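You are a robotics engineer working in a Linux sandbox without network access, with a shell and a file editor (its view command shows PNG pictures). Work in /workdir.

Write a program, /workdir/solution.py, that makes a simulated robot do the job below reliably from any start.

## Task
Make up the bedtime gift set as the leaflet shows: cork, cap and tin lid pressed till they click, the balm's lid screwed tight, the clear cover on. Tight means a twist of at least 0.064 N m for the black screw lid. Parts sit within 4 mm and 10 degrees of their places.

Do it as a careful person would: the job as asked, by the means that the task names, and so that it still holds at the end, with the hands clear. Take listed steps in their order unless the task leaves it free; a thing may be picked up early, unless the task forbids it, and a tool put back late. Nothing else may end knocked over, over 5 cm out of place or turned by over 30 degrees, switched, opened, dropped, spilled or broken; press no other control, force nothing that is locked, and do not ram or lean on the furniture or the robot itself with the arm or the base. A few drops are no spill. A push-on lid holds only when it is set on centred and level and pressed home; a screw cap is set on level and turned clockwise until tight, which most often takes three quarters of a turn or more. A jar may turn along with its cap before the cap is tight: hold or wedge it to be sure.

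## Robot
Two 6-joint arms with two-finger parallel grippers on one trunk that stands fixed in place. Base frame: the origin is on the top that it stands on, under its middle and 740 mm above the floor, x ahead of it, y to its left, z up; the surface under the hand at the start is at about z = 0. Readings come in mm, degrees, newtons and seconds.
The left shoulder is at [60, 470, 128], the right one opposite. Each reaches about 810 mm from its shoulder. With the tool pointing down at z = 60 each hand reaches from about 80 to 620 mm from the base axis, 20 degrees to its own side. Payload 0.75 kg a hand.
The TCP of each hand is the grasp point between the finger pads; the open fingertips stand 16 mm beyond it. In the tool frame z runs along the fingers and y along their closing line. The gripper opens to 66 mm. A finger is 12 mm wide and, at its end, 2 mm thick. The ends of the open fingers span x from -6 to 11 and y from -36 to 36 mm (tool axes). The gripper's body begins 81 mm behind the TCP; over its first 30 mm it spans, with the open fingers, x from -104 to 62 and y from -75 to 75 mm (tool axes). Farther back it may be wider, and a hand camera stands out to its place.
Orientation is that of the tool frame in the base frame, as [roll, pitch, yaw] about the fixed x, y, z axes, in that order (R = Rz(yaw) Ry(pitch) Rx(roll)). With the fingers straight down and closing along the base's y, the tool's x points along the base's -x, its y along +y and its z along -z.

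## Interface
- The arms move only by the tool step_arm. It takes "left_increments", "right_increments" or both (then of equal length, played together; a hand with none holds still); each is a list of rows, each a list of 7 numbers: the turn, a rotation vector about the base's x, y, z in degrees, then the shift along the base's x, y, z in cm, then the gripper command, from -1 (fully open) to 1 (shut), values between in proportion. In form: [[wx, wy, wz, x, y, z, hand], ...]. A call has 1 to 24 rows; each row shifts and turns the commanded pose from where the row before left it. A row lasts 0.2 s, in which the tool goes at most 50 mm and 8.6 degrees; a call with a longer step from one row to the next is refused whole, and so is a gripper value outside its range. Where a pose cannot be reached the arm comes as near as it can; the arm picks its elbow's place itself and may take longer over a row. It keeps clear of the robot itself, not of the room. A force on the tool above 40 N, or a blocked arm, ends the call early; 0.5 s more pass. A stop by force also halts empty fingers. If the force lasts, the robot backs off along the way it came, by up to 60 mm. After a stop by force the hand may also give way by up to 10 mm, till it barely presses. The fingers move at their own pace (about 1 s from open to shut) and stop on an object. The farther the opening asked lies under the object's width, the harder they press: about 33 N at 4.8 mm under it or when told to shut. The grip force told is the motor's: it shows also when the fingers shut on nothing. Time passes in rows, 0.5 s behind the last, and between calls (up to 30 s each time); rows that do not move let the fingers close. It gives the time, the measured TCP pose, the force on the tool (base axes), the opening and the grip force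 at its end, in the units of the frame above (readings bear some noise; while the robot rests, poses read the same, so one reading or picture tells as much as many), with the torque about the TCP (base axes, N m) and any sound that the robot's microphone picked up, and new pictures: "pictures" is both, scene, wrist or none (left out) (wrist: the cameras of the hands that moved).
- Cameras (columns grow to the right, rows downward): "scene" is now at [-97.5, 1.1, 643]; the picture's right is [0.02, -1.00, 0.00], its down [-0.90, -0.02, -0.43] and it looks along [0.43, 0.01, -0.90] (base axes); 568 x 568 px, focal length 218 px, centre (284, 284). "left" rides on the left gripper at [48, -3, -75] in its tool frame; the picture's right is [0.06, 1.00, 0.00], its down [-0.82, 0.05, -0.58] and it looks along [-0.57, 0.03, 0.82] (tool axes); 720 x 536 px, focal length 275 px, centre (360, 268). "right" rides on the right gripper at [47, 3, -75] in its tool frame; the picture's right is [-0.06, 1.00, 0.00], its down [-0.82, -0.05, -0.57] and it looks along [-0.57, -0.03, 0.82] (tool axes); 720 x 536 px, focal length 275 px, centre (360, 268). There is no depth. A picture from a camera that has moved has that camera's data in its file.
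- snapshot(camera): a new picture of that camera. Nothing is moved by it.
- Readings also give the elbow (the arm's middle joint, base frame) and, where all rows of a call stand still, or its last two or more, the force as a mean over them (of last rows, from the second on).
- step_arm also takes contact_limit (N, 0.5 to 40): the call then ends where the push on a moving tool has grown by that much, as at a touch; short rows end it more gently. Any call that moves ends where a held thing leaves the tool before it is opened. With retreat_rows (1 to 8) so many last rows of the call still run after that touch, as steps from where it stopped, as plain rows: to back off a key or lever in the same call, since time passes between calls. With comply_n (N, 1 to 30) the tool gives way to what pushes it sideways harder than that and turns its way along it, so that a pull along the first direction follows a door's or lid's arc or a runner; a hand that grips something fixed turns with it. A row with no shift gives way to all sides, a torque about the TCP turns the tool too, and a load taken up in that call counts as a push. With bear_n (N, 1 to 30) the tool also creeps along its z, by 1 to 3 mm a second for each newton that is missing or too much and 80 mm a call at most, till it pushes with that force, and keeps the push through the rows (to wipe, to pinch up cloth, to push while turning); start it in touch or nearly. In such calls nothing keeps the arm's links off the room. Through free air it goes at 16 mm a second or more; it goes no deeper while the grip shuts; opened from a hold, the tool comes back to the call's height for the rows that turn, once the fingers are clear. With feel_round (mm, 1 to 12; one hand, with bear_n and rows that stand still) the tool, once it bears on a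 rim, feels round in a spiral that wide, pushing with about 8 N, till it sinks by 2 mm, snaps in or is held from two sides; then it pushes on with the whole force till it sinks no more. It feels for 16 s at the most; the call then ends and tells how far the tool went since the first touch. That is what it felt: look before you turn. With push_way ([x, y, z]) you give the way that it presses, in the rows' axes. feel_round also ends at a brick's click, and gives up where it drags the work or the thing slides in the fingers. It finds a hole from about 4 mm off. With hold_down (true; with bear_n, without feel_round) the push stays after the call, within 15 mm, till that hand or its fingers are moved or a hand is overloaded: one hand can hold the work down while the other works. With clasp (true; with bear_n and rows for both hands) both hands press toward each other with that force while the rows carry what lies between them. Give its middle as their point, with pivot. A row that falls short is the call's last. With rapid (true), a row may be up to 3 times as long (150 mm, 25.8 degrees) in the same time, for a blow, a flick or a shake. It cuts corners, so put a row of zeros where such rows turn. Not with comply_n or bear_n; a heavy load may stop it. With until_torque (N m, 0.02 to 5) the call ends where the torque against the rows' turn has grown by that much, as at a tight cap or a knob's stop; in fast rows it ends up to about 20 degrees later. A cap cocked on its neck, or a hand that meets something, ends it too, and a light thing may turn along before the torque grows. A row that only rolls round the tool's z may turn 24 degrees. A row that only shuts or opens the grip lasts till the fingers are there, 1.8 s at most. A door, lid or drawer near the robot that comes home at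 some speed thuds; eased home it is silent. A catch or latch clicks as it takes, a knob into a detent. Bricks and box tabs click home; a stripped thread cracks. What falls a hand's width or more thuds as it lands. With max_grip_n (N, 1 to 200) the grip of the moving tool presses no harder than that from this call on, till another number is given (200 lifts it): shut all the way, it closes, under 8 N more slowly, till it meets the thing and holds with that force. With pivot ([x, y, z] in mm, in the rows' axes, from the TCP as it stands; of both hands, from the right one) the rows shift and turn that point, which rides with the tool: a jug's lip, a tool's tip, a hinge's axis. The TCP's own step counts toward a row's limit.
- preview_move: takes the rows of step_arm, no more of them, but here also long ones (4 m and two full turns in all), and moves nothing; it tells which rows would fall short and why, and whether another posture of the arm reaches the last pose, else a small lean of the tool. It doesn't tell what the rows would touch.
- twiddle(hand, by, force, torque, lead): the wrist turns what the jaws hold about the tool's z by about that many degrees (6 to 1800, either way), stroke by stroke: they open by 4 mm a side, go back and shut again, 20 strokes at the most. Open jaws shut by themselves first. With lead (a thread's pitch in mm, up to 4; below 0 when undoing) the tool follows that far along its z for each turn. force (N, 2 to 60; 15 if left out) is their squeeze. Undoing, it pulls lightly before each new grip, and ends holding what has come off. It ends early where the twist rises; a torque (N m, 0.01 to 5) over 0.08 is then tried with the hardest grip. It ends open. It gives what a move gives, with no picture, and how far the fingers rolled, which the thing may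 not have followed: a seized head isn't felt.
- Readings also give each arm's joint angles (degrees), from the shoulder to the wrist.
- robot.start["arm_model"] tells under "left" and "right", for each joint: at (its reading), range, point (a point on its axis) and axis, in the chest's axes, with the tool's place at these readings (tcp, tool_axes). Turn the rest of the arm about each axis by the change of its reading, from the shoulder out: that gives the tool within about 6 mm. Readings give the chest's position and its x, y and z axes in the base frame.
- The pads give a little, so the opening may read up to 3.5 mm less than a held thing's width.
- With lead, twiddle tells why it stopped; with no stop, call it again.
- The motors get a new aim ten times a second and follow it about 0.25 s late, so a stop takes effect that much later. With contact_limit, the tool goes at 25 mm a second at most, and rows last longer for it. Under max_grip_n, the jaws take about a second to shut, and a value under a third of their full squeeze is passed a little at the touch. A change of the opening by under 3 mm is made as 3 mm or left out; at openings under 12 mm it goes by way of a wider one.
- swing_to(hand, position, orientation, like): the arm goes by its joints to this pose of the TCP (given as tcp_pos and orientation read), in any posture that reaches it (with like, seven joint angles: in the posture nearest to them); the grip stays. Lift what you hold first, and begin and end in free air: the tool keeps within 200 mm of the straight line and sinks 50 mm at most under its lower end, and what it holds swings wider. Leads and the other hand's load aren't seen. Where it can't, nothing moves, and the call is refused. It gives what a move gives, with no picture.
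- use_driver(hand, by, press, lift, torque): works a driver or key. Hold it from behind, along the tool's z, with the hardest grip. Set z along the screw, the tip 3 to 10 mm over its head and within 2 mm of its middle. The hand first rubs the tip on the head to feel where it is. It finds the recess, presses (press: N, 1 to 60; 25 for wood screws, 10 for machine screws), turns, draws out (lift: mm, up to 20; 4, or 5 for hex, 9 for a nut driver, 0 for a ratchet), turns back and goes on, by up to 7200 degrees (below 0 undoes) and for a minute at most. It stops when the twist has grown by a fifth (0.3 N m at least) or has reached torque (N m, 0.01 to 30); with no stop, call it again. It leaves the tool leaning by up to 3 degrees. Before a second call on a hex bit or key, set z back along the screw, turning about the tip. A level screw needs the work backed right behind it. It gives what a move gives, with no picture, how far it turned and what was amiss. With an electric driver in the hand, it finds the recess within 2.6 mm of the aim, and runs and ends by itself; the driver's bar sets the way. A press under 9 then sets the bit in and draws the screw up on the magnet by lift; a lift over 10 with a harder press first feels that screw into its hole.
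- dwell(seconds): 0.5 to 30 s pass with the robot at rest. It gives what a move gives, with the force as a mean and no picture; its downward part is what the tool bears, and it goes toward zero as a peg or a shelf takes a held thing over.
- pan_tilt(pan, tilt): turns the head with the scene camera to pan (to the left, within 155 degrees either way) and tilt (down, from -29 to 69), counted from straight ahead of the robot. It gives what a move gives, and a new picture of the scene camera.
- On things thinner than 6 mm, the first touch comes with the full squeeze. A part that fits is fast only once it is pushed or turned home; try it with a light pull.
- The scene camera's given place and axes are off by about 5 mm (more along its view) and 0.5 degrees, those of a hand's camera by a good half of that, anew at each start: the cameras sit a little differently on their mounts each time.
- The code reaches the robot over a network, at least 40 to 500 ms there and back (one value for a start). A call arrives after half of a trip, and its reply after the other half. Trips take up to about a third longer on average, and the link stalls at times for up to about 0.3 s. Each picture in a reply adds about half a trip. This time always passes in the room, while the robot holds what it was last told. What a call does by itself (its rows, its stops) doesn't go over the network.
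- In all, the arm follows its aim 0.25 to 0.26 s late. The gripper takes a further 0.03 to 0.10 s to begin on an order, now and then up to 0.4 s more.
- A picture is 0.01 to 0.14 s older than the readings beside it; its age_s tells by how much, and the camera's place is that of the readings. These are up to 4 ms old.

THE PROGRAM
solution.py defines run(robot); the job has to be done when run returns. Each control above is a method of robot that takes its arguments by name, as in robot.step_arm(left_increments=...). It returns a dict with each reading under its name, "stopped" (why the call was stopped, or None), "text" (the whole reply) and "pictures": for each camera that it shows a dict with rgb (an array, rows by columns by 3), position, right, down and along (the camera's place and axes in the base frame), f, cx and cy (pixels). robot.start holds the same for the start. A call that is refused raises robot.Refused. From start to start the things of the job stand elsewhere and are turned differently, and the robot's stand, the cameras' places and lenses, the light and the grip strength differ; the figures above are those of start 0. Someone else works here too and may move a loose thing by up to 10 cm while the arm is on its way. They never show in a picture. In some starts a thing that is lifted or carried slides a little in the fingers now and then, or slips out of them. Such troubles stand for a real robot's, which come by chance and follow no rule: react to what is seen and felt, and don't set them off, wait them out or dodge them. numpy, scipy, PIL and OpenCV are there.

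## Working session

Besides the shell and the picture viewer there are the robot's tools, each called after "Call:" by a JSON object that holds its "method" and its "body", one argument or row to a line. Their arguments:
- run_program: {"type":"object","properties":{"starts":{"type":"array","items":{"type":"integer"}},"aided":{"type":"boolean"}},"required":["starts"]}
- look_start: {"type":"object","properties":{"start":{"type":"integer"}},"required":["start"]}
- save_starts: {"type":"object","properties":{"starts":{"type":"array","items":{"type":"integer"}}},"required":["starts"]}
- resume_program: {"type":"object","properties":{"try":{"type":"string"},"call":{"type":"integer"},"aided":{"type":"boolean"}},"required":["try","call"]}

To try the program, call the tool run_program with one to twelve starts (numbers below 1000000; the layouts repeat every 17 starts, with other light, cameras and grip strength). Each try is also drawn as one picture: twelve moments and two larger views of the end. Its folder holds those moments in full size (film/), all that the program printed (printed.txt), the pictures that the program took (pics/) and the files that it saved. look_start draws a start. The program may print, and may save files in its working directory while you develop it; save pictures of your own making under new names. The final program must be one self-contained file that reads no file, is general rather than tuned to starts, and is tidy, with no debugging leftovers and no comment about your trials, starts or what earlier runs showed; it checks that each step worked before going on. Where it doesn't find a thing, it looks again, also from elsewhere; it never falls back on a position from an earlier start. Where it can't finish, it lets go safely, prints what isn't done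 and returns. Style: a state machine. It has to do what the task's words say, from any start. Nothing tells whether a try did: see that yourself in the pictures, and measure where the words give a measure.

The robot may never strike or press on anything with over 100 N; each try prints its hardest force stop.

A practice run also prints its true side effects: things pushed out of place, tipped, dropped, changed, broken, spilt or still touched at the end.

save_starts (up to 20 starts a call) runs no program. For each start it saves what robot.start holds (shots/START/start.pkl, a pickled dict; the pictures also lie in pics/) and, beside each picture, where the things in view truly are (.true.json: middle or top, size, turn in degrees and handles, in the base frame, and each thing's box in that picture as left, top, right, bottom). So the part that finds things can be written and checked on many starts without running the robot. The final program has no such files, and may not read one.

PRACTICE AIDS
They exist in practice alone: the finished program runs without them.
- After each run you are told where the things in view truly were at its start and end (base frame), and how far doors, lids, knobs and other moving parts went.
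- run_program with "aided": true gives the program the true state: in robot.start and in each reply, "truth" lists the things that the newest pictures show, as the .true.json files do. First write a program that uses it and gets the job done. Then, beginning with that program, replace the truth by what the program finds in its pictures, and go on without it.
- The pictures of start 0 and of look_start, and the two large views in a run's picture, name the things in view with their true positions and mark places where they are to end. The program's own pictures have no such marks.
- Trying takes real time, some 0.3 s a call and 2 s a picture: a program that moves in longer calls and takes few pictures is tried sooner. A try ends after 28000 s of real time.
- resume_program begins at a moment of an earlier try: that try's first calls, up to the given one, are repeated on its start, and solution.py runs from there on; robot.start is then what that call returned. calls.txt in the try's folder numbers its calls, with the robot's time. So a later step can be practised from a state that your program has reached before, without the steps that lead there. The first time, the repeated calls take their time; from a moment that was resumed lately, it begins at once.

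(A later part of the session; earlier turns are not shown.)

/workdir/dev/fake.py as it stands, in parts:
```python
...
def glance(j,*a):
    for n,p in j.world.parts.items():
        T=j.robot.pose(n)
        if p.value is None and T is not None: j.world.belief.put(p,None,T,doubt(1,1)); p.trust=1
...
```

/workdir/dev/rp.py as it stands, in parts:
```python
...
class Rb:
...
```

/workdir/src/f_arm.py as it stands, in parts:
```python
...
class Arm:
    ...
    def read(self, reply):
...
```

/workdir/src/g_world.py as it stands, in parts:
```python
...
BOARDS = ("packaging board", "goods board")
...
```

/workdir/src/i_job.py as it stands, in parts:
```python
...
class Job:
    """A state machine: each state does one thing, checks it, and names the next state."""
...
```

Call:
{"method": "save_starts", "body": {
  "starts": [500,501,502,503,504,505,506,507,508,509,510,511,512,513,514,515,516,517,518,519]
}}

```text
shots/500: start.pkl, pics/000_scene.true.json, pics/000_right.true.json, pics/000_left.true.json
shots/501: start.pkl, pics/000_scene.true.json, pics/000_right.true.json, pics/000_left.true.json
shots/502: start.pkl, pics/000_scene.true.json, pics/000_right.true.json, pics/000_left.true.json
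shots/503: start.pkl, pics/000_scene.true.json, pics/000_right.true.json, pics/000_left.true.json
shots/504: start.pkl, pics/000_scene.true.json, pics/000_right.true.json, pics/000_left.true.json
shots/505: start.pkl, pics/000_scene.true.json, pics/000_right.true.json, pics/000_left.true.json
shots/506: start.pkl, pics/000_scene.true.json, pics/000_right.true.json, pics/000_left.true.json
shots/507: start.pkl, pics/000_scene.true.json, pics/000_right.true.json, pics/000_left.true.json
shots/508: start.pkl, pics/000_scene.true.json, pics/000_right.true.json, pics/000_left.true.json
shots/509: start.pkl, pics/000_scene.true.json, pics/000_right.true.json, pics/000_left.true.json
shots/510: start.pkl, pics/000_scene.true.json, pics/000_right.true.json, pics/000_left.true.json
shots/511: start.pkl, pics/000_scene.true.json, pics/000_right.true.json, pics/000_left.true.json
shots/512: start.pkl, pics/000_scene.true.json, pics/000_right.true.json, pics/000_left.true.json
shots/513: start.pkl, pics/000_scene.true.json, pics/000_right.true.json, pics/000_left.true.json
shots/514: start.pkl, pics/000_scene.true.json, pics/000_right.true.json, pics/000_left.true.json
shots/515: start.pkl, pics/000_scene.true.json, pics/000_right.true.json, pics/000_left.true.json
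shots/516: start.pkl, pics/000_scene.true.json, pics/000_right.true.json, pics/000_left.true.json
shots/517: start.pkl, pics/000_scene.true.json, pics/000_right.true.json, pics/000_left.true.json
shots/518: start.pkl, pics/000_scene.true.json, pics/000_right.true.json, pics/000_left.true.json
shots/519: start.pkl, pics/000_scene.true.json, pics/000_right.true.json, pics/000_left.true.json
```

Call:
{"method": "save_starts", "body": {
  "starts": [520,521,522,523,524,525,526,527,528,529,530,531,532,533,534,535,536,537,538,539]
}}

```text
shots/520: start.pkl, pics/000_scene.true.json, pics/000_right.true.json, pics/000_left.true.json
shots/521: start.pkl, pics/000_scene.true.json, pics/000_right.true.json, pics/000_left.true.json
shots/522: start.pkl, pics/000_scene.true.json, pics/000_right.true.json, pics/000_left.true.json
shots/523: start.pkl, pics/000_scene.true.json, pics/000_right.true.json, pics/000_left.true.json
shots/524: start.pkl, pics/000_scene.true.json, pics/000_right.true.json, pics/000_left.true.json
shots/525: start.pkl, pics/000_scene.true.json, pics/000_right.true.json, pics/000_left.true.json
shots/526: start.pkl, pics/000_scene.true.json, pics/000_right.true.json, pics/000_left.true.json
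shots/527: start.pkl, pics/000_scene.true.json, pics/000_right.true.json, pics/000_left.true.json
shots/528: start.pkl, pics/000_scene.true.json, pics/000_right.true.json, pics/000_left.true.json
shots/529: start.pkl, pics/000_scene.true.json, pics/000_right.true.json, pics/000_left.true.json
shots/530: start.pkl, pics/000_scene.true.json, pics/000_right.true.json, pics/000_left.true.json
shots/531: start.pkl, pics/000_scene.true.json, pics/000_right.true.json, pics/000_left.true.json
shots/532: start.pkl, pics/000_scene.true.json, pics/000_right.true.json, pics/000_left.true.json
shots/533: start.pkl, pics/000_scene.true.json, pics/000_right.true.json, pics/000_left.true.json
shots/534: start.pkl, pics/000_scene.true.json, pics/000_right.true.json, pics/000_left.true.json
shots/535: start.pkl, pics/000_scene.true.json, pics/000_right.true.json, pics/000_left.true.json
shots/536: start.pkl, pics/000_scene.true.json, pics/000_right.true.json, pics/000_left.true.json
shots/537: start.pkl, pics/000_scene.true.json, pics/000_right.true.json, pics/000_left.true.json
shots/538: start.pkl, pics/000_scene.true.json, pics/000_right.true.json, pics/000_left.true.json
shots/539: start.pkl, pics/000_scene.true.json, pics/000_right.true.json, pics/000_left.true.json
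```

Call:
{"method": "save_starts", "body": {
  "starts": [540,541,542,543,544,545,546,547,548,549,550,551,552,553,554,555,556,557,558,559]
}}

```text
shots/540: start.pkl, pics/000_scene.true.json, pics/000_right.true.json, pics/000_left.true.json
shots/541: start.pkl, pics/000_scene.true.json, pics/000_right.true.json, pics/000_left.true.json
shots/542: start.pkl, pics/000_scene.true.json, pics/000_right.true.json, pics/000_left.true.json
shots/543: start.pkl, pics/000_scene.true.json, pics/000_right.true.json, pics/000_left.true.json
shots/544: start.pkl, pics/000_scene.true.json, pics/000_right.true.json, pics/000_left.true.json
shots/545: start.pkl, pics/000_scene.true.json, pics/000_right.true.json, pics/000_left.true.json
shots/546: start.pkl, pics/000_scene.true.json, pics/000_right.true.json, pics/000_left.true.json
shots/547: start.pkl, pics/000_scene.true.json, pics/000_right.true.json, pics/000_left.true.json
shots/548: start.pkl, pics/000_scene.true.json, pics/000_right.true.json, pics/000_left.true.json
shots/549: start.pkl, pics/000_scene.true.json, pics/000_right.true.json, pics/000_left.true.json
shots/550: start.pkl, pics/000_scene.true.json, pics/000_right.true.json, pics/000_left.true.json
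shots/551: start.pkl, pics/000_scene.true.json, pics/000_right.true.json, pics/000_left.true.json
shots/552: start.pkl, pics/000_scene.true.json, pics/000_right.true.json, pics/000_left.true.json
shots/553: start.pkl, pics/000_scene.true.json, pics/000_right.true.json, pics/000_left.true.json
shots/554: start.pkl, pics/000_scene.true.json, pics/000_right.true.json, pics/000_left.true.json
shots/555: start.pkl, pics/000_scene.true.json, pics/000_right.true.json, pics/000_left.true.json
shots/556: start.pkl, pics/000_scene.true.json, pics/000_right.true.json, pics/000_left.true.json
shots/557: start.pkl, pics/000_scene.true.json, pics/000_right.true.json, pics/000_left.true.json
shots/558: start.pkl, pics/000_scene.true.json, pics/000_right.true.json, pics/000_left.true.json
shots/559: start.pkl, pics/000_scene.true.json, pics/000_right.true.json, pics/000_left.true.json
```

```bash
cd /workdir; cat > dev/col6.py <<'E'
exec(open('/workdir/dev/rp.py').read())
R={}
for s in list(range(500,560))+[122,125,129]:
    rb=Rb(s); job=Job(rb); w=job.world; rec={}
    for side in ('left','right'):
        g=w.arms[side].camera.gain*np.ones(3); im=cv2.cvtColor(rb.start['pictures'][side]['rgb'],cv2.COLOR_RGB2GRAY).astype(np.float32)
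        g1=np.hypot(*[cv2.Sobel(cv2.GaussianBlur(im,(0,0),.5),-1,*d) for d in((1,0),(0,1))]); g2=np.hypot(*[cv2.Sobel(cv2.GaussianBlur(im,(0,0),2),-1,*d) for d in((1,0),(0,1))])
        rec[side]=dict(dark=g[1],warm=g[2]/g[0],green=np.sqrt(g[0]*g[2])/g[1],sharp=np.percentile(g1,99.5)/np.percentile(g2,99.5),grain=np.median(np.abs(cv2.Laplacian(im,-1)))*g[1]+np.mean(np.minimum(np.abs(cv2.Laplacian(im,-1)),8))*g[1],clip=(im>250).mean())
    job.glance(rb.start,'box',*BOARDS)
    rec['found']=[k for k in ('box',)+BOARDS if not w.parts[k].trust]
    if rec['found']: print(s,'start glance misses',rec['found'])
    R[s]=rec
for side in ('left','right'):
  for k in R[500]['left']:
    o=sorted(R,key=lambda s:R[s][side][k]); f=lambda s:f'{s}({s%17}):{R[s][side][k]:.2f}'
    print(side,k,*map(f,o[:3]),'...',*map(f,o[-3:]))
E
time python3 dev/col6.py
```

```text
left dark 526(16):0.88 520(10):0.88 504(11):0.89 ... 546(2):1.20 558(14):1.20 536(9):1.22
left warm 549(5):0.86 529(2):0.90 537(10):0.92 ... 558(14):1.14 542(15):1.18 515(5):1.24
left green 524(14):0.97 541(14):0.98 523(13):0.98 ... 558(14):1.02 529(2):1.02 549(5):1.03
left sharp 551(7):1.72 509(16):1.74 515(5):1.80 ... 529(2):2.62 510(0):2.66 517(7):2.69
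left grain 504(11):4.48 551(7):4.53 501(8):4.93 ... 558(14):11.78 502(9):11.98 511(1):12.01
left clip 505(12):0.00 509(16):0.00 513(3):0.00 ... 534(7):0.02 535(8):0.02 524(14):0.02
right dark 500(7):0.74 508(15):0.79 521(11):0.81 ... 546(2):1.16 125(6):1.16 530(3):1.21
right warm 515(5):0.86 553(9):0.89 539(12):0.92 ... 535(8):1.13 122(3):1.14 530(3):1.15
right green 545(1):0.98 510(0):0.99 539(12):0.99 ... 547(3):1.02 502(9):1.03 515(5):1.04
right sharp 122(3):1.72 125(6):1.73 514(4):1.74 ... 505(12):2.52 516(6):2.55 522(12):2.55
right grain 544(0):4.62 500(7):4.82 503(10):5.11 ... 548(4):11.56 542(15):12.12 558(14):12.18
right clip 503(10):0.00 506(13):0.00 514(4):0.00 ... 500(7):0.02 504(11):0.02 501(8):0.02
real	6m34.051s
user	7m4.793s
sys	0m2.656s
```

Call:
{"method": "run_program", "body": {
  "starts": [500,509,511,514,515,530,536,539,542,549,551,558],
  "aided": true
}}

```text
start 500: the program ran to its end; ended at 663 s after 273 calls; force stops 0; side effects: none; picture: runs/033_start500/film.png
truly, at the start (base frame, mm): purple gift box base middle [261.0, -52.0, 17.0], turned -73.0 degrees; pink foam insert middle [208.0, 261.0, 22.0], turned -85.0 degrees; bath salts jar middle [418.0, -460.0, 44.0], turned -91.0 degrees; pillow mist bottle middle [419.0, -375.0, 57.0], turned -91.0 degrees; travel candle tin middle [416.0, -295.0, 36.0], turned -91.0 degrees; purple roll-on oil middle [283.0, -464.0, 47.0], turned -91.0 degrees; green roll-on oil middle [351.0, -284.0, 47.0], turned -91.0 degrees; square balm jar middle [351.0, -414.0, 35.0], turned -83.0 degrees; teal tea caddy middle [350.0, -347.0, 42.0], turned -96.0 degrees; clear gift cover middle [375.0, 275.0, 73.0], turned -85.0 degrees; cork stopper middle [218.0,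 -458.0, 22.0], turned 89.0 degrees; white spray cap middle [220.0, -343.0, 25.0], turned 89.0 degrees; copper tin lid middle [286.0, -289.0, 18.0], turned 89.0 degrees; black screw lid middle [279.0, -388.0, 19.0], turned 89.0 degrees; gift goods board middle [319.0, -374.0, 6.0], turned -91.0 degrees; gift set leaflet middle [592.0, -16.0, 133.0], turned -88.0 degrees
truly, at the end (base frame, mm): purple gift box base middle [259.0, -56.0, 17.0], turned -75.0 degrees; pink foam insert middle [259.0, -55.0, 16.0], turned -75.0 degrees; bath salts jar middle [271.0, 16.0, 38.0], turned -72.0 degrees; pillow mist bottle middle [291.0, -45.0, 51.0], turned -75.0 degrees; travel candle tin middle [304.0, -108.0, 30.0], turned -74.0 degrees; purple roll-on oil middle [204.0, 9.0, 41.0], turned -75.0 degrees; green roll-on oil middle [216.0, -32.0, 41.0], turned -74.0 degrees; square balm jar middle [230.0, -83.0, 29.0], turned -77.0 degrees; teal tea caddy middle [243.0, -134.0, 36.0], turned -75.0 degrees; clear gift cover middle [260.0, -57.0, 67.0], turned -75.0 degrees; cork stopper middle [271.0, 16.0, 73.0], turned 152.0 degrees; white spray cap middle [291.0, -45.0, 88.0], turned 106.0 degrees; copper tin lid middle [304.0, -108.0, 52.0], turned 106.0 degrees; black screw lid middle [230.0, -83.0, 49.0], turned -31.0 degrees; gift goods board middle [319.0, -374.0, 6.0], turned -91.0 degrees; gift packaging board middle [295.0, 268.0, 6.0], turned -85.0 degrees
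The gift set is made up.

start 509: the program ran to its end; ended at 700 s after 281 calls; force stops 0; side effects: none; picture: runs/033_start509/film.png
truly, at the start (base frame, mm): purple gift box base middle [316.0, -60.0, 17.0], turned -67.0 degrees; pink foam insert middle [232.0, 265.0, 22.0], turned -89.0 degrees; bath salts jar middle [432.0, -476.0, 44.0], turned -94.0 degrees; pillow mist bottle middle [438.0, -391.0, 57.0], turned -94.0 degrees; travel candle tin middle [439.0, -311.0, 36.0], turned -94.0 degrees; purple roll-on oil middle [297.0, -472.0, 47.0], turned -94.0 degrees; green roll-on oil middle [374.0, -296.0, 47.0], turned -94.0 degrees; square balm jar middle [368.0, -426.0, 35.0], turned -86.0 degrees; teal tea caddy middle [370.0, -359.0, 42.0], turned -99.0 degrees; clear gift cover middle [400.0, 268.0, 73.0], turned -89.0 degrees; cork stopper middle [233.0, -462.0, 22.0], turned 86.0 degrees; white spray cap middle [241.0, -347.0, 25.0], turned 86.0 degrees; copper tin lid middle [309.0, -297.0, 18.0], turned 86.0 degrees; black screw lid middle [297.0, -396.0, 19.0], turned 86.0 degrees; gift goods board middle [338.0, -384.0, 6.0], turned -94.0 degrees; gift packaging board middle [320.0, 266.0, 6.0], turned -89.0 degrees
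truly, at the end (base frame, mm): purple gift box base middle [313.0, -61.0, 17.0], turned -69.0 degrees; pink foam insert middle [313.0, -62.0, 16.0], turned -69.0 degrees; bath salts jar middle [318.0, 11.0, 38.0], turned -68.0 degrees; pillow mist bottle middle [344.0, -47.0, 51.0], turned -68.0 degrees; travel candle tin middle [364.0, -110.0, 30.0], turned -71.0 degrees; purple roll-on oil middle [252.0, -5.0, 41.0], turned -69.0 degrees; green roll-on oil middle [267.0, -44.0, 41.0], turned -69.0 degrees; square balm jar middle [288.0, -92.0, 29.0], turned -71.0 degrees; teal tea caddy middle [307.0, -143.0, 36.0], turned -69.0 degrees; clear gift cover middle [312.0, -62.0, 67.0], turned -69.0 degrees; cork stopper middle [318.0, 11.0, 73.0], turned 162.0 degrees; white spray cap middle [344.0, -47.0, 88.0], turned 109.0 degrees; copper tin lid middle [364.0, -110.0, 52.0], turned 51.0 degrees; black screw lid middle [288.0, -92.0, 49.0], turned -40.0 degrees; gift goods board middle [338.0, -384.0, 6.0], turned -94.0 degrees; gift packaging board middle [320.0, 266.0, 6.0], turned -89.0 degrees
The gift set is made up.

start 511: the program ran to its end; ended at 809 s after 284 calls; force stops 0; side effects: none; picture: runs/033_start511/film.png
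truly, at the start (base frame, mm): purple gift box base middle [303.0, 37.0, 17.0], turned -108.0 degrees; pink foam insert middle [238.0, 341.0, 22.0], turned -96.0 degrees; bath salts jar middle [433.0, -424.0, 44.0], turned -83.0 degrees; pillow mist bottle middle [423.0, -339.0, 57.0], turned -83.0 degrees; travel candle tin middle [409.0, -261.0, 36.0], turned -83.0 degrees; purple roll-on oil middle [300.0, -445.0, 47.0], turned -83.0 degrees; green roll-on oil middle [343.0, -258.0, 47.0], turned -83.0 degrees; square balm jar middle [360.0, -387.0, 35.0], turned -75.0 degrees; teal tea caddy middle [351.0, -321.0, 42.0], turned -89.0 degrees; clear gift cover middle [405.0, 324.0, 73.0], turned -96.0 degrees; cork stopper middle [235.0, -447.0, 22.0], turned 97.0 degrees; white spray cap middle [221.0, -333.0, 25.0], turned 97.0 degrees; copper tin lid middle [279.0, -271.0, 18.0], turned 97.0 degrees; black screw lid middle [286.0, -371.0, 19.0], turned 97.0 degrees; gift goods board middle [324.0, -351.0, 6.0], turned -83.0 degrees; gift set leaflet middle [593.0, -53.0, 133.0], turned -90.0 degrees
truly, at the end (base frame, mm): purple gift box base middle [301.0, 39.0, 17.0], turned -109.0 degrees; pink foam insert middle [302.0, 40.0, 16.0], turned -109.0 degrees; bath salts jar middle [354.0, 91.0, 38.0], turned -109.0 degrees; pillow mist bottle middle [335.0, 31.0, 51.0], turned -110.0 degrees; travel candle tin middle [309.0, -29.0, 30.0], turned -111.0 degrees; purple roll-on oil middle [293.0, 125.0, 41.0], turned -117.0 degrees; green roll-on oil middle [278.0, 83.0, 41.0], turned -111.0 degrees; square balm jar middle [262.0, 34.0, 29.0], turned -109.0 degrees; teal tea caddy middle [244.0, -17.0, 36.0], turned -109.0 degrees; clear gift cover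 middle [302.0, 38.0, 67.0], turned -110.0 degrees; cork stopper middle [354.0, 91.0, 73.0], turned 69.0 degrees; white spray cap middle [335.0, 31.0, 88.0], turned 118.0 degrees; copper tin lid middle [309.0, -29.0, 52.0], turned 115.0 degrees; black screw lid middle [262.0, 34.0, 49.0], turned 32.0 degrees; gift goods board middle [324.0, -351.0, 6.0], turned -83.0 degrees; gift packaging board middle [325.0, 332.0, 6.0], turned -96.0 degrees
The gift set is made up.

start 514: the program ran to its end; ended at 851 s after 288 calls; force stops 0; side effects: none; picture: runs/033_start514/film.png
truly, at the start (base frame, mm): purple gift box base middle [317.0, 28.0, 17.0], turned -95.0 degrees; pink foam insert middle [275.0, 328.0, 22.0], turned -92.0 degrees; bath salts jar middle [431.0, -456.0, 44.0], turned -95.0 degrees; pillow mist bottle middle [438.0, -371.0, 57.0], turned -95.0 degrees; travel candle tin middle [440.0, -291.0, 36.0], turned -95.0 degrees; purple roll-on oil middle [296.0, -449.0, 47.0], turned -95.0 degrees; green roll-on oil middle [376.0, -275.0, 47.0], turned -95.0 degrees; square balm jar middle [367.0, -405.0, 35.0], turned -87.0 degrees; teal tea caddy middle [370.0, -338.0, 42.0], turned -100.0 degrees; clear gift cover middle [443.0, 323.0, 73.0], turned -92.0 degrees; cork stopper middle [231.0, -439.0, 22.0], turned 85.0 degrees; white spray cap middle [241.0, -324.0, 25.0], turned 85.0 degrees; copper tin lid middle [310.0, -275.0, 18.0], turned 85.0 degrees; black screw lid middle [297.0, -374.0, 19.0], turned 85.0 degrees; gift goods board middle [338.0, -363.0, 6.0], turned -95.0 degrees; gift set leaflet middle [600.0, -30.0, 133.0], turned -90.0 degrees
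truly, at the end (base frame, mm): purple gift box base middle [312.0, 29.0, 17.0], turned -98.0 degrees; pink foam insert middle [311.0, 28.0, 16.0], turned -97.0 degrees; bath salts jar middle [351.0, 91.0, 38.0], turned -96.0 degrees; pillow mist bottle middle [345.0, 27.0, 51.0], turned -96.0 degrees; travel candle tin middle [334.0, -37.0, 30.0], turned -96.0 degrees; purple roll-on oil middle [285.0, 109.0, 41.0], turned -96.0 degrees; green roll-on oil middle [279.0, 67.0, 41.0], turned -96.0 degrees; square balm jar middle [275.0, 14.0, 29.0], turned -98.0 degrees; teal tea caddy middle [267.0, -39.0, 36.0], turned -97.0 degrees; clear gift cover middle [312.0, 27.0, 67.0], turned -97.0 degrees; cork stopper middle [351.0, 91.0, 73.0], turned -127.0 degrees; white spray cap middle [345.0, 27.0, 88.0], turned 95.0 degrees; copper tin lid middle [334.0, -37.0, 52.0], turned 97.0 degrees; black screw lid middle [275.0, 14.0, 49.0], turned -67.0 degrees; gift goods board middle [338.0, -363.0, 6.0], turned -95.0 degrees; gift packaging board middle [363.0, 326.0, 6.0], turned -92.0 degrees
The gift set is made up.

start 515: the program ran to its end; ended at 700 s after 282 calls; force stops 0; side effects: none; picture: runs/033_start515/film.png
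truly, at the start (base frame, mm): purple gift box base middle [284.0, -62.0, 17.0], turned -71.0 degrees; pink foam insert middle [220.0, 294.0, 22.0], turned -103.0 degrees; bath salts jar middle [439.0, -452.0, 44.0], turned -90.0 degrees; pillow mist bottle middle [440.0, -367.0, 57.0], turned -90.0 degrees; travel candle tin middle [435.0, -287.0, 36.0], turned -90.0 degrees; purple roll-on oil middle [304.0, -456.0, 47.0], turned -90.0 degrees; green roll-on oil middle [370.0, -276.0, 47.0], turned -90.0 degrees; square balm jar middle [371.0, -406.0, 35.0], turned -82.0 degrees; teal tea caddy middle [370.0, -339.0, 42.0], turned -96.0 degrees; clear gift cover middle [384.0, 256.0, 73.0], turned -103.0 degrees; cork stopper middle [239.0, -451.0, 22.0], turned 90.0 degrees; white spray cap middle [240.0, -336.0, 25.0], turned 90.0 degrees; copper tin lid middle [305.0, -281.0, 18.0], turned 90.0 degrees; black screw lid middle [300.0, -381.0, 19.0], turned 90.0 degrees; gift packaging board middle [306.0, 274.0, 6.0], turned -103.0 degrees; gift set leaflet middle [600.0, -30.0, 133.0], turned -90.0 degrees
truly, at the end (base frame, mm): purple gift box base middle [279.0, -62.0, 17.0], turned -75.0 degrees; pink foam insert middle [279.0, -62.0, 16.0], turned -75.0 degrees; bath salts jar middle [292.0, 8.0, 38.0], turned -72.0 degrees; pillow mist bottle middle [311.0, -53.0, 51.0], turned -74.0 degrees; travel candle tin middle [324.0, -116.0, 30.0], turned -75.0 degrees; purple roll-on oil middle [225.0, 2.0, 41.0], turned -74.0 degrees; green roll-on oil middle [236.0, -40.0, 41.0], turned -75.0 degrees; square balm jar middle [250.0, -90.0, 29.0], turned -77.0 degrees; teal tea caddy middle [264.0, -143.0, 36.0], turned -75.0 degrees; clear gift cover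 middle [281.0, -62.0, 67.0], turned -75.0 degrees; cork stopper middle [292.0, 8.0, 73.0], turned 150.0 degrees; white spray cap middle [311.0, -53.0, 88.0], turned 120.0 degrees; copper tin lid middle [324.0, -116.0, 52.0], turned 60.0 degrees; black screw lid middle [250.0, -90.0, 49.0], turned -31.0 degrees; gift goods board middle [340.0, -366.0, 6.0], turned -90.0 degrees; gift packaging board middle [306.0, 274.0, 6.0], turned -103.0 degrees
The gift set is made up.

start 530: the program ran to its end; ended at 703 s after 282 calls; force stops 0; side effects: none; picture: runs/033_start530/film.png
truly, at the start (base frame, mm): purple gift box base middle [294.0, -63.0, 17.0], turned -70.0 degrees; pink foam insert middle [201.0, 244.0, 22.0], turned -87.0 degrees; bath salts jar middle [429.0, -433.0, 44.0], turned -87.0 degrees; pillow mist bottle middle [425.0, -349.0, 57.0], turned -87.0 degrees; travel candle tin middle [416.0, -269.0, 36.0], turned -87.0 degrees; purple roll-on oil middle [294.0, -444.0, 47.0], turned -87.0 degrees; green roll-on oil middle [351.0, -262.0, 47.0], turned -87.0 degrees; square balm jar middle [359.0, -392.0, 35.0], turned -79.0 degrees; teal tea caddy middle [354.0, -325.0, 42.0], turned -93.0 degrees; clear gift cover middle [369.0, 254.0, 73.0], turned -87.0 degrees; cork stopper middle [229.0, -442.0, 22.0], turned 93.0 degrees; white spray cap middle [224.0, -327.0, 25.0], turned 93.0 degrees; copper tin lid middle [286.0, -270.0, 18.0], turned 93.0 degrees; black screw lid middle [286.0, -370.0, 19.0], turned 93.0 degrees; gift goods board middle [325.0, -353.0, 6.0], turned -87.0 degrees; gift packaging board middle [289.0, 249.0, 6.0], turned -87.0 degrees
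truly, at the end (base frame, mm): purple gift box base middle [290.0, -68.0, 17.0], turned -73.0 degrees; pink foam insert middle [290.0, -69.0, 16.0], turned -73.0 degrees; bath salts jar middle [301.0, 3.0, 38.0], turned -73.0 degrees; pillow mist bottle middle [322.0, -57.0, 51.0], turned -75.0 degrees; travel candle tin middle [337.0, -120.0, 30.0], turned -73.0 degrees; purple roll-on oil middle [232.0, -7.0, 41.0], turned -73.0 degrees; green roll-on oil middle [245.0, -47.0, 41.0], turned -72.0 degrees; square balm jar middle [262.0, -98.0, 29.0], turned -73.0 degrees; teal tea caddy middle [278.0, -149.0, 36.0], turned -73.0 degrees; clear gift cover middle [288.0, -67.0, 67.0], turned -73.0 degrees; cork stopper middle [301.0, 3.0, 73.0], turned 141.0 degrees; white spray cap middle [322.0, -57.0, 88.0], turned 104.0 degrees; copper tin lid middle [337.0, -120.0, 52.0], turned 90.0 degrees; black screw lid middle [262.0, -98.0, 49.0], turned 0.0 degrees; gift goods board middle [325.0, -353.0, 6.0], turned -87.0 degrees; gift packaging board middle [289.0, 249.0, 6.0], turned -87.0 degrees
grasp: the tin lid is not between the fingers
The gift set is made up.

start 536: the program ran to its end; ended at 796 s after 292 calls; force stops 0; side effects: none; picture: runs/033_start536/film.png
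truly, at the start (base frame, mm): purple gift box base middle [256.0, -53.0, 17.0], turned -95.0 degrees; pink foam insert middle [207.0, 228.0, 22.0], turned -92.0 degrees; bath salts jar middle [429.0, -426.0, 44.0], turned -87.0 degrees; pillow mist bottle middle [425.0, -341.0, 57.0], turned -87.0 degrees; travel candle tin middle [416.0, -262.0, 36.0], turned -87.0 degrees; purple roll-on oil middle [295.0, -437.0, 47.0], turned -87.0 degrees; green roll-on oil middle [351.0, -255.0, 47.0], turned -87.0 degrees; square balm jar middle [359.0, -384.0, 35.0], turned -79.0 degrees; teal tea caddy middle [354.0, -318.0, 42.0], turned -93.0 degrees; clear gift cover middle [375.0, 222.0, 73.0], turned -92.0 degrees; cork stopper middle [229.0, -436.0, 22.0], turned 93.0 degrees; white spray cap middle [224.0, -321.0, 25.0], turned 93.0 degrees; copper tin lid middle [286.0, -263.0, 18.0], turned 93.0 degrees; black screw lid middle [286.0, -363.0, 19.0], turned 93.0 degrees; gift goods board middle [325.0, -346.0, 6.0], turned -87.0 degrees; gift packaging board middle [295.0, 225.0, 6.0], turned -92.0 degrees
truly, at the end (base frame, mm): purple gift box base middle [252.0, -55.0, 17.0], turned -97.0 degrees; pink foam insert middle [251.0, -54.0, 16.0], turned -97.0 degrees; bath salts jar middle [290.0, 7.0, 38.0], turned -96.0 degrees; pillow mist bottle middle [285.0, -57.0, 51.0], turned -96.0 degrees; travel candle tin middle [273.0, -121.0, 30.0], turned -97.0 degrees; purple roll-on oil middle [223.0, 26.0, 41.0], turned -100.0 degrees; green roll-on oil middle [219.0, -17.0, 41.0], turned -97.0 degrees; square balm jar middle [213.0, -69.0, 29.0], turned -97.0 degrees; teal tea caddy middle [207.0, -124.0, 36.0], turned -97.0 degrees; clear gift cover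 middle [253.0, -57.0, 67.0], turned -97.0 degrees; cork stopper middle [290.0, 7.0, 73.0], turned 142.0 degrees; white spray cap middle [285.0, -57.0, 88.0], turned 61.0 degrees; copper tin lid middle [273.0, -121.0, 52.0], turned 114.0 degrees; black screw lid middle [213.0, -69.0, 49.0], turned -22.0 degrees; gift goods board middle [325.0, -346.0, 6.0], turned -87.0 degrees; gift packaging board middle [295.0, 225.0, 6.0], turned -92.0 degrees
grasp: the spray cap is not between the fingers
The gift set is made up.

start 539: the program ran to its end; ended at 709 s after 287 calls; force stops 0; side effects: none; picture: runs/033_start539/film.png
truly, at the start (base frame, mm): purple gift box base middle [309.0, -12.0, 17.0], turned -95.0 degrees; pink foam insert middle [249.0, 333.0, 22.0], turned -87.0 degrees; bath salts jar middle [421.0, -447.0, 44.0], turned -94.0 degrees; pillow mist bottle middle [427.0, -363.0, 57.0], turned -94.0 degrees; travel candle tin middle [428.0, -282.0, 36.0], turned -94.0 degrees; purple roll-on oil middle [286.0, -442.0, 47.0], turned -94.0 degrees; green roll-on oil middle [364.0, -268.0, 47.0], turned -94.0 degrees; square balm jar middle [356.0, -397.0, 35.0], turned -86.0 degrees; teal tea caddy middle [359.0, -330.0, 42.0], turned -100.0 degrees; clear gift cover middle [417.0, 341.0, 73.0], turned -87.0 degrees; cork stopper middle [221.0, -432.0, 22.0], turned 86.0 degrees; white spray cap middle [230.0, -317.0, 25.0], turned 86.0 degrees; copper tin lid middle [299.0, -267.0, 18.0], turned 86.0 degrees; black screw lid middle [286.0, -367.0, 19.0], turned 86.0 degrees; gift goods board middle [327.0, -355.0, 6.0], turned -94.0 degrees; gift set leaflet middle [600.0, -30.0, 133.0], turned -90.0 degrees
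truly, at the end (base frame, mm): purple gift box base middle [307.0, -15.0, 17.0], turned -98.0 degrees; pink foam insert middle [307.0, -16.0, 16.0], turned -98.0 degrees; bath salts jar middle [348.0, 45.0, 38.0], turned -97.0 degrees; pillow mist bottle middle [341.0, -18.0, 51.0], turned -98.0 degrees; travel candle tin middle [328.0, -82.0, 30.0], turned -97.0 degrees; purple roll-on oil middle [281.0, 64.0, 41.0], turned -98.0 degrees; green roll-on oil middle [276.0, 21.0, 41.0], turned -98.0 degrees; square balm jar middle [270.0, -30.0, 29.0], turned -100.0 degrees; teal tea caddy middle [262.0, -82.0, 36.0], turned -98.0 degrees; clear gift cover middle [309.0, -16.0, 67.0], turned -99.0 degrees; cork stopper middle [348.0, 45.0, 73.0], turned -52.0 degrees; white spray cap middle [341.0, -18.0, 88.0], turned 96.0 degrees; copper tin lid middle [328.0, -82.0, 52.0], turned 157.0 degrees; black screw lid middle [270.0, -30.0, 49.0], turned -68.0 degrees; gift goods board middle [327.0, -355.0, 6.0], turned -94.0 degrees; gift packaging board middle [337.0, 337.0, 6.0], turned -87.0 degrees
The gift set is made up.

start 542: the program ran to its end; ended at 721 s after 281 calls; force stops 0; side effects: none; picture: runs/033_start542/film.png
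truly, at the start (base frame, mm): purple gift box base middle [248.0, -80.0, 17.0], turned -107.0 degrees; pink foam insert middle [232.0, 236.0, 22.0], turned -89.0 degrees; bath salts jar middle [428.0, -475.0, 44.0], turned -91.0 degrees; pillow mist bottle middle [430.0, -390.0, 57.0], turned -91.0 degrees; travel candle tin middle [427.0, -310.0, 36.0], turned -91.0 degrees; purple roll-on oil middle [293.0, -476.0, 47.0], turned -91.0 degrees; green roll-on oil middle [363.0, -298.0, 47.0], turned -91.0 degrees; square balm jar middle [361.0, -428.0, 35.0], turned -83.0 degrees; teal tea caddy middle [361.0, -361.0, 42.0], turned -97.0 degrees; clear gift cover middle [400.0, 239.0, 73.0], turned -89.0 degrees; cork stopper middle [228.0, -470.0, 22.0], turned 89.0 degrees; white spray cap middle [231.0, -355.0, 25.0], turned 89.0 degrees; copper tin lid middle [298.0, -302.0, 18.0], turned 89.0 degrees; black screw lid middle [290.0, -401.0, 19.0], turned 89.0 degrees; gift goods board middle [330.0, -387.0, 6.0], turned -91.0 degrees; gift packaging board middle [320.0, 238.0, 6.0], turned -89.0 degrees
truly, at the end (base frame, mm): purple gift box base middle [245.0, -79.0, 17.0], turned -108.0 degrees; pink foam insert middle [244.0, -79.0, 16.0], turned -108.0 degrees; bath salts jar middle [295.0, -26.0, 38.0], turned -108.0 degrees; pillow mist bottle middle [278.0, -88.0, 51.0], turned -108.0 degrees; travel candle tin middle [254.0, -148.0, 30.0], turned -108.0 degrees; purple roll-on oil middle [234.0, 6.0, 41.0], turned -109.0 degrees; green roll-on oil middle [219.0, -36.0, 41.0], turned -108.0 degrees; square balm jar middle [205.0, -86.0, 29.0], turned -108.0 degrees; teal tea caddy middle [189.0, -138.0, 36.0], turned -108.0 degrees; clear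 gift cover middle [246.0, -81.0, 67.0], turned -108.0 degrees; cork stopper middle [295.0, -26.0, 73.0], turned 147.0 degrees; white spray cap middle [278.0, -88.0, 88.0], turned 116.0 degrees; copper tin lid middle [254.0, -148.0, 52.0], turned -168.0 degrees; black screw lid middle [205.0, -86.0, 49.0], turned -19.0 degrees; gift goods board middle [330.0, -387.0, 6.0], turned -91.0 degrees; gift packaging board middle [320.0, 238.0, 6.0], turned -89.0 degrees
The gift set is made up.

start 549: the program ran to its end; ended at 667 s after 276 calls; force stops 0; side effects: none; picture: runs/033_start549/film.png
truly, at the start (base frame, mm): purple gift box base middle [284.0, -62.0, 17.0], turned -71.0 degrees; pink foam insert middle [220.0, 294.0, 22.0], turned -103.0 degrees; bath salts jar middle [439.0, -451.0, 44.0], turned -90.0 degrees; pillow mist bottle middle [440.0, -366.0, 57.0], turned -90.0 degrees; travel candle tin middle [435.0, -286.0, 36.0], turned -90.0 degrees; purple roll-on oil middle [304.0, -456.0, 47.0], turned -90.0 degrees; green roll-on oil middle [370.0, -276.0, 47.0], turned -90.0 degrees; square balm jar middle [372.0, -406.0, 35.0], turned -82.0 degrees; teal tea caddy middle [370.0, -339.0, 42.0], turned -96.0 degrees; clear gift cover middle [384.0, 256.0, 73.0], turned -103.0 degrees; cork stopper middle [239.0, -451.0, 22.0], turned 90.0 degrees; white spray cap middle [240.0, -336.0, 25.0], turned 90.0 degrees; copper tin lid middle [305.0, -281.0, 18.0], turned 90.0 degrees; black screw lid middle [300.0, -381.0, 19.0], turned 90.0 degrees; gift goods board middle [340.0, -366.0, 6.0], turned -90.0 degrees; gift set leaflet middle [600.0, -30.0, 133.0], turned -90.0 degrees
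truly, at the end (base frame, mm): purple gift box base middle [281.0, -65.0, 17.0], turned -73.0 degrees; pink foam insert middle [281.0, -66.0, 16.0], turned -73.0 degrees; bath salts jar middle [291.0, 7.0, 38.0], turned -73.0 degrees; pillow mist bottle middle [312.0, -54.0, 51.0], turned -73.0 degrees; travel candle tin middle [327.0, -118.0, 30.0], turned -73.0 degrees; purple roll-on oil middle [223.0, -3.0, 41.0], turned -73.0 degrees; green roll-on oil middle [237.0, -45.0, 41.0], turned -73.0 degrees; square balm jar middle [253.0, -94.0, 29.0], turned -76.0 degrees; teal tea caddy middle [267.0, -146.0, 36.0], turned -73.0 degrees; clear gift cover middle [281.0, -66.0, 67.0], turned -73.0 degrees; cork stopper middle [291.0, 7.0, 73.0], turned 154.0 degrees; white spray cap middle [312.0, -54.0, 88.0], turned 124.0 degrees; copper tin lid middle [327.0, -118.0, 52.0], turned 167.0 degrees; black screw lid middle [253.0, -94.0, 49.0], turned -31.0 degrees; gift goods board middle [340.0, -366.0, 6.0], turned -90.0 degrees; gift packaging board middle [306.0, 274.0, 6.0], turned -103.0 degrees
The gift set is made up.

start 551: the program ran to its end; ended at 670 s after 282 calls; force stops 0; side effects: none; picture: runs/033_start551/film.png
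truly, at the start (base frame, mm): purple gift box base middle [261.0, -52.0, 17.0], turned -73.0 degrees; pink foam insert middle [208.0, 261.0, 22.0], turned -85.0 degrees; bath salts jar middle [418.0, -460.0, 44.0], turned -91.0 degrees; pillow mist bottle middle [419.0, -375.0, 57.0], turned -91.0 degrees; travel candle tin middle [416.0, -295.0, 36.0], turned -91.0 degrees; purple roll-on oil middle [283.0, -464.0, 47.0], turned -91.0 degrees; green roll-on oil middle [351.0, -284.0, 47.0], turned -91.0 degrees; square balm jar middle [351.0, -414.0, 35.0], turned -83.0 degrees; teal tea caddy middle [350.0, -347.0, 42.0], turned -96.0 degrees; clear gift cover middle [375.0, 275.0, 73.0], turned -85.0 degrees; cork stopper middle [218.0, -458.0, 22.0], turned 89.0 degrees; white spray cap middle [220.0, -343.0, 25.0], turned 89.0 degrees; copper tin lid middle [286.0, -289.0, 18.0], turned 89.0 degrees; black screw lid middle [279.0, -388.0, 19.0], turned 89.0 degrees; gift goods board middle [319.0, -374.0, 6.0], turned -91.0 degrees; gift set leaflet middle [592.0, -16.0, 133.0], turned -88.0 degrees
truly, at the end (base frame, mm): purple gift box base middle [256.0, -56.0, 17.0], turned -75.0 degrees; pink foam insert middle [256.0, -56.0, 16.0], turned -75.0 degrees; bath salts jar middle [269.0, 15.0, 38.0], turned -75.0 degrees; pillow mist bottle middle [288.0, -46.0, 51.0], turned -74.0 degrees; travel candle tin middle [302.0, -110.0, 30.0], turned -75.0 degrees; purple roll-on oil middle [200.0, 8.0, 41.0], turned -75.0 degrees; green roll-on oil middle [212.0, -33.0, 41.0], turned -74.0 degrees; square balm jar middle [228.0, -84.0, 29.0], turned -76.0 degrees; teal tea caddy middle [241.0, -136.0, 36.0], turned -75.0 degrees; clear gift cover middle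 [255.0, -55.0, 67.0], turned -75.0 degrees; cork stopper middle [269.0, 15.0, 73.0], turned 152.0 degrees; white spray cap middle [288.0, -46.0, 88.0], turned 120.0 degrees; copper tin lid middle [302.0, -110.0, 52.0], turned 76.0 degrees; black screw lid middle [228.0, -84.0, 49.0], turned -1.0 degrees; gift goods board middle [319.0, -374.0, 6.0], turned -91.0 degrees; gift packaging board middle [295.0, 268.0, 6.0], turned -85.0 degrees
The gift set is made up.

start 558: the program ran to its end; ended at 764 s after 286 calls; force stops 0; side effects: none; picture: runs/033_start558/film.png
truly, at the start (base frame, mm): purple gift box base middle [259.0, -85.0, 17.0], turned -87.0 degrees; pink foam insert middle [219.0, 280.0, 22.0], turned -102.0 degrees; bath salts jar middle [416.0, -475.0, 44.0], turned -97.0 degrees; pillow mist bottle middle [427.0, -391.0, 57.0], turned -97.0 degrees; travel candle tin middle [432.0, -311.0, 36.0], turned -97.0 degrees; purple roll-on oil middle [282.0, -463.0, 47.0], turned -97.0 degrees; green roll-on oil middle [369.0, -293.0, 47.0], turned -97.0 degrees; square balm jar middle [354.0, -422.0, 35.0], turned -89.0 degrees; teal tea caddy middle [361.0, -355.0, 42.0], turned -103.0 degrees; clear gift cover middle [384.0, 245.0, 73.0], turned -102.0 degrees; cork stopper middle [218.0, -450.0, 22.0], turned 83.0 degrees; white spray cap middle [232.0, -336.0, 25.0], turned 83.0 degrees; copper tin lid middle [304.0, -289.0, 18.0], turned 83.0 degrees; black screw lid middle [286.0, -388.0, 19.0], turned 83.0 degrees; gift packaging board middle [305.0, 261.0, 6.0], turned -102.0 degrees; gift set leaflet middle [600.0, -30.0, 133.0], turned -90.0 degrees
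truly, at the end (base frame, mm): purple gift box base middle [254.0, -90.0, 17.0], turned -89.0 degrees; pink foam insert middle [253.0, -91.0, 16.0], turned -89.0 degrees; bath salts jar middle [283.0, -24.0, 38.0], turned -88.0 degrees; pillow mist bottle middle [287.0, -88.0, 51.0], turned -88.0 degrees; travel candle tin middle [284.0, -153.0, 30.0], turned -87.0 degrees; purple roll-on oil middle [215.0, -16.0, 41.0], turned -89.0 degrees; green roll-on oil middle [216.0, -57.0, 41.0], turned -88.0 degrees; square balm jar middle [218.0, -109.0, 29.0], turned -89.0 degrees; teal tea caddy middle [219.0, -164.0, 36.0], turned -89.0 degrees; clear gift cover middle [256.0, -91.0, 67.0], turned -89.0 degrees; cork stopper middle [283.0, -24.0, 73.0], turned 137.0 degrees; white spray cap middle [287.0, -88.0, 88.0], turned 105.0 degrees; copper tin lid middle [284.0, -153.0, 52.0], turned 121.0 degrees; black screw lid middle [218.0, -109.0, 49.0], turned -74.0 degrees; gift goods board middle [328.0, -378.0, 6.0], turned -97.0 degrees; gift packaging board middle [305.0, 261.0, 6.0], turned -102.0 degrees
The gift set is made up.
```

```bash
cd /workdir && ls && ls src && cat dev/final.py && ls runs | tail -30
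```

```text
build.sh
dev
pics
runs
shots
solution.py
src
start0
tmp
a_geom.py
b_shapes.py
c_belief.py
d_parts.py
e_view.py
f_arm.py
g_world.py
h_plan.py
i_job.py
"""builds the tidy solution.py"""
import glob
HEAD = '''"""Makes up the bedtime gift set.

Every thing is known by its shape. The shapes' outlines are matched to the edges in the cameras'
pictures, and one Kalman filter estimates the things' poses along with the errors of the arms and of
the cameras. The state machine Job takes the leaflet's steps in their order:

    survey -> choose -> approach -> grasp -> carry -> insert -> release -> inspect -> choose ... finish

A push-on lid goes from inspect to press. The screw lid goes from insert to screw, and by way of
regrip back to screw till it is tight. A part that has fallen over, or is in the way of one that has,
goes from grasp to set_aside. A state that fails its check leads to recover.

Lengths are in mm. Poses are 4 x 4 matrices; a small move is a shift and a rotation vector.
"""
'''
TAIL = '''

def run(robot):
    Job(robot).run()
'''
body = ''.join(l for f in sorted(glob.glob('/workdir/src/*.py')) for l in open(f) if not l.rstrip().endswith('#D'))
open('/workdir/solution.py', 'w').write(HEAD + body + TAIL)
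025_start16
025_start2
025_start3
025_start4
025_start6
025_start9
026_start120
026_start121
026_start122
026_start123
026_start124
026_start125
026_start126
026_start127
026_start128
026_start129
026_start130
026_start131
033_start500
033_start509
033_start511
033_start514
033_start515
033_start530
033_start536
033_start539
033_start542
033_start549
033_start551
033_start558
```

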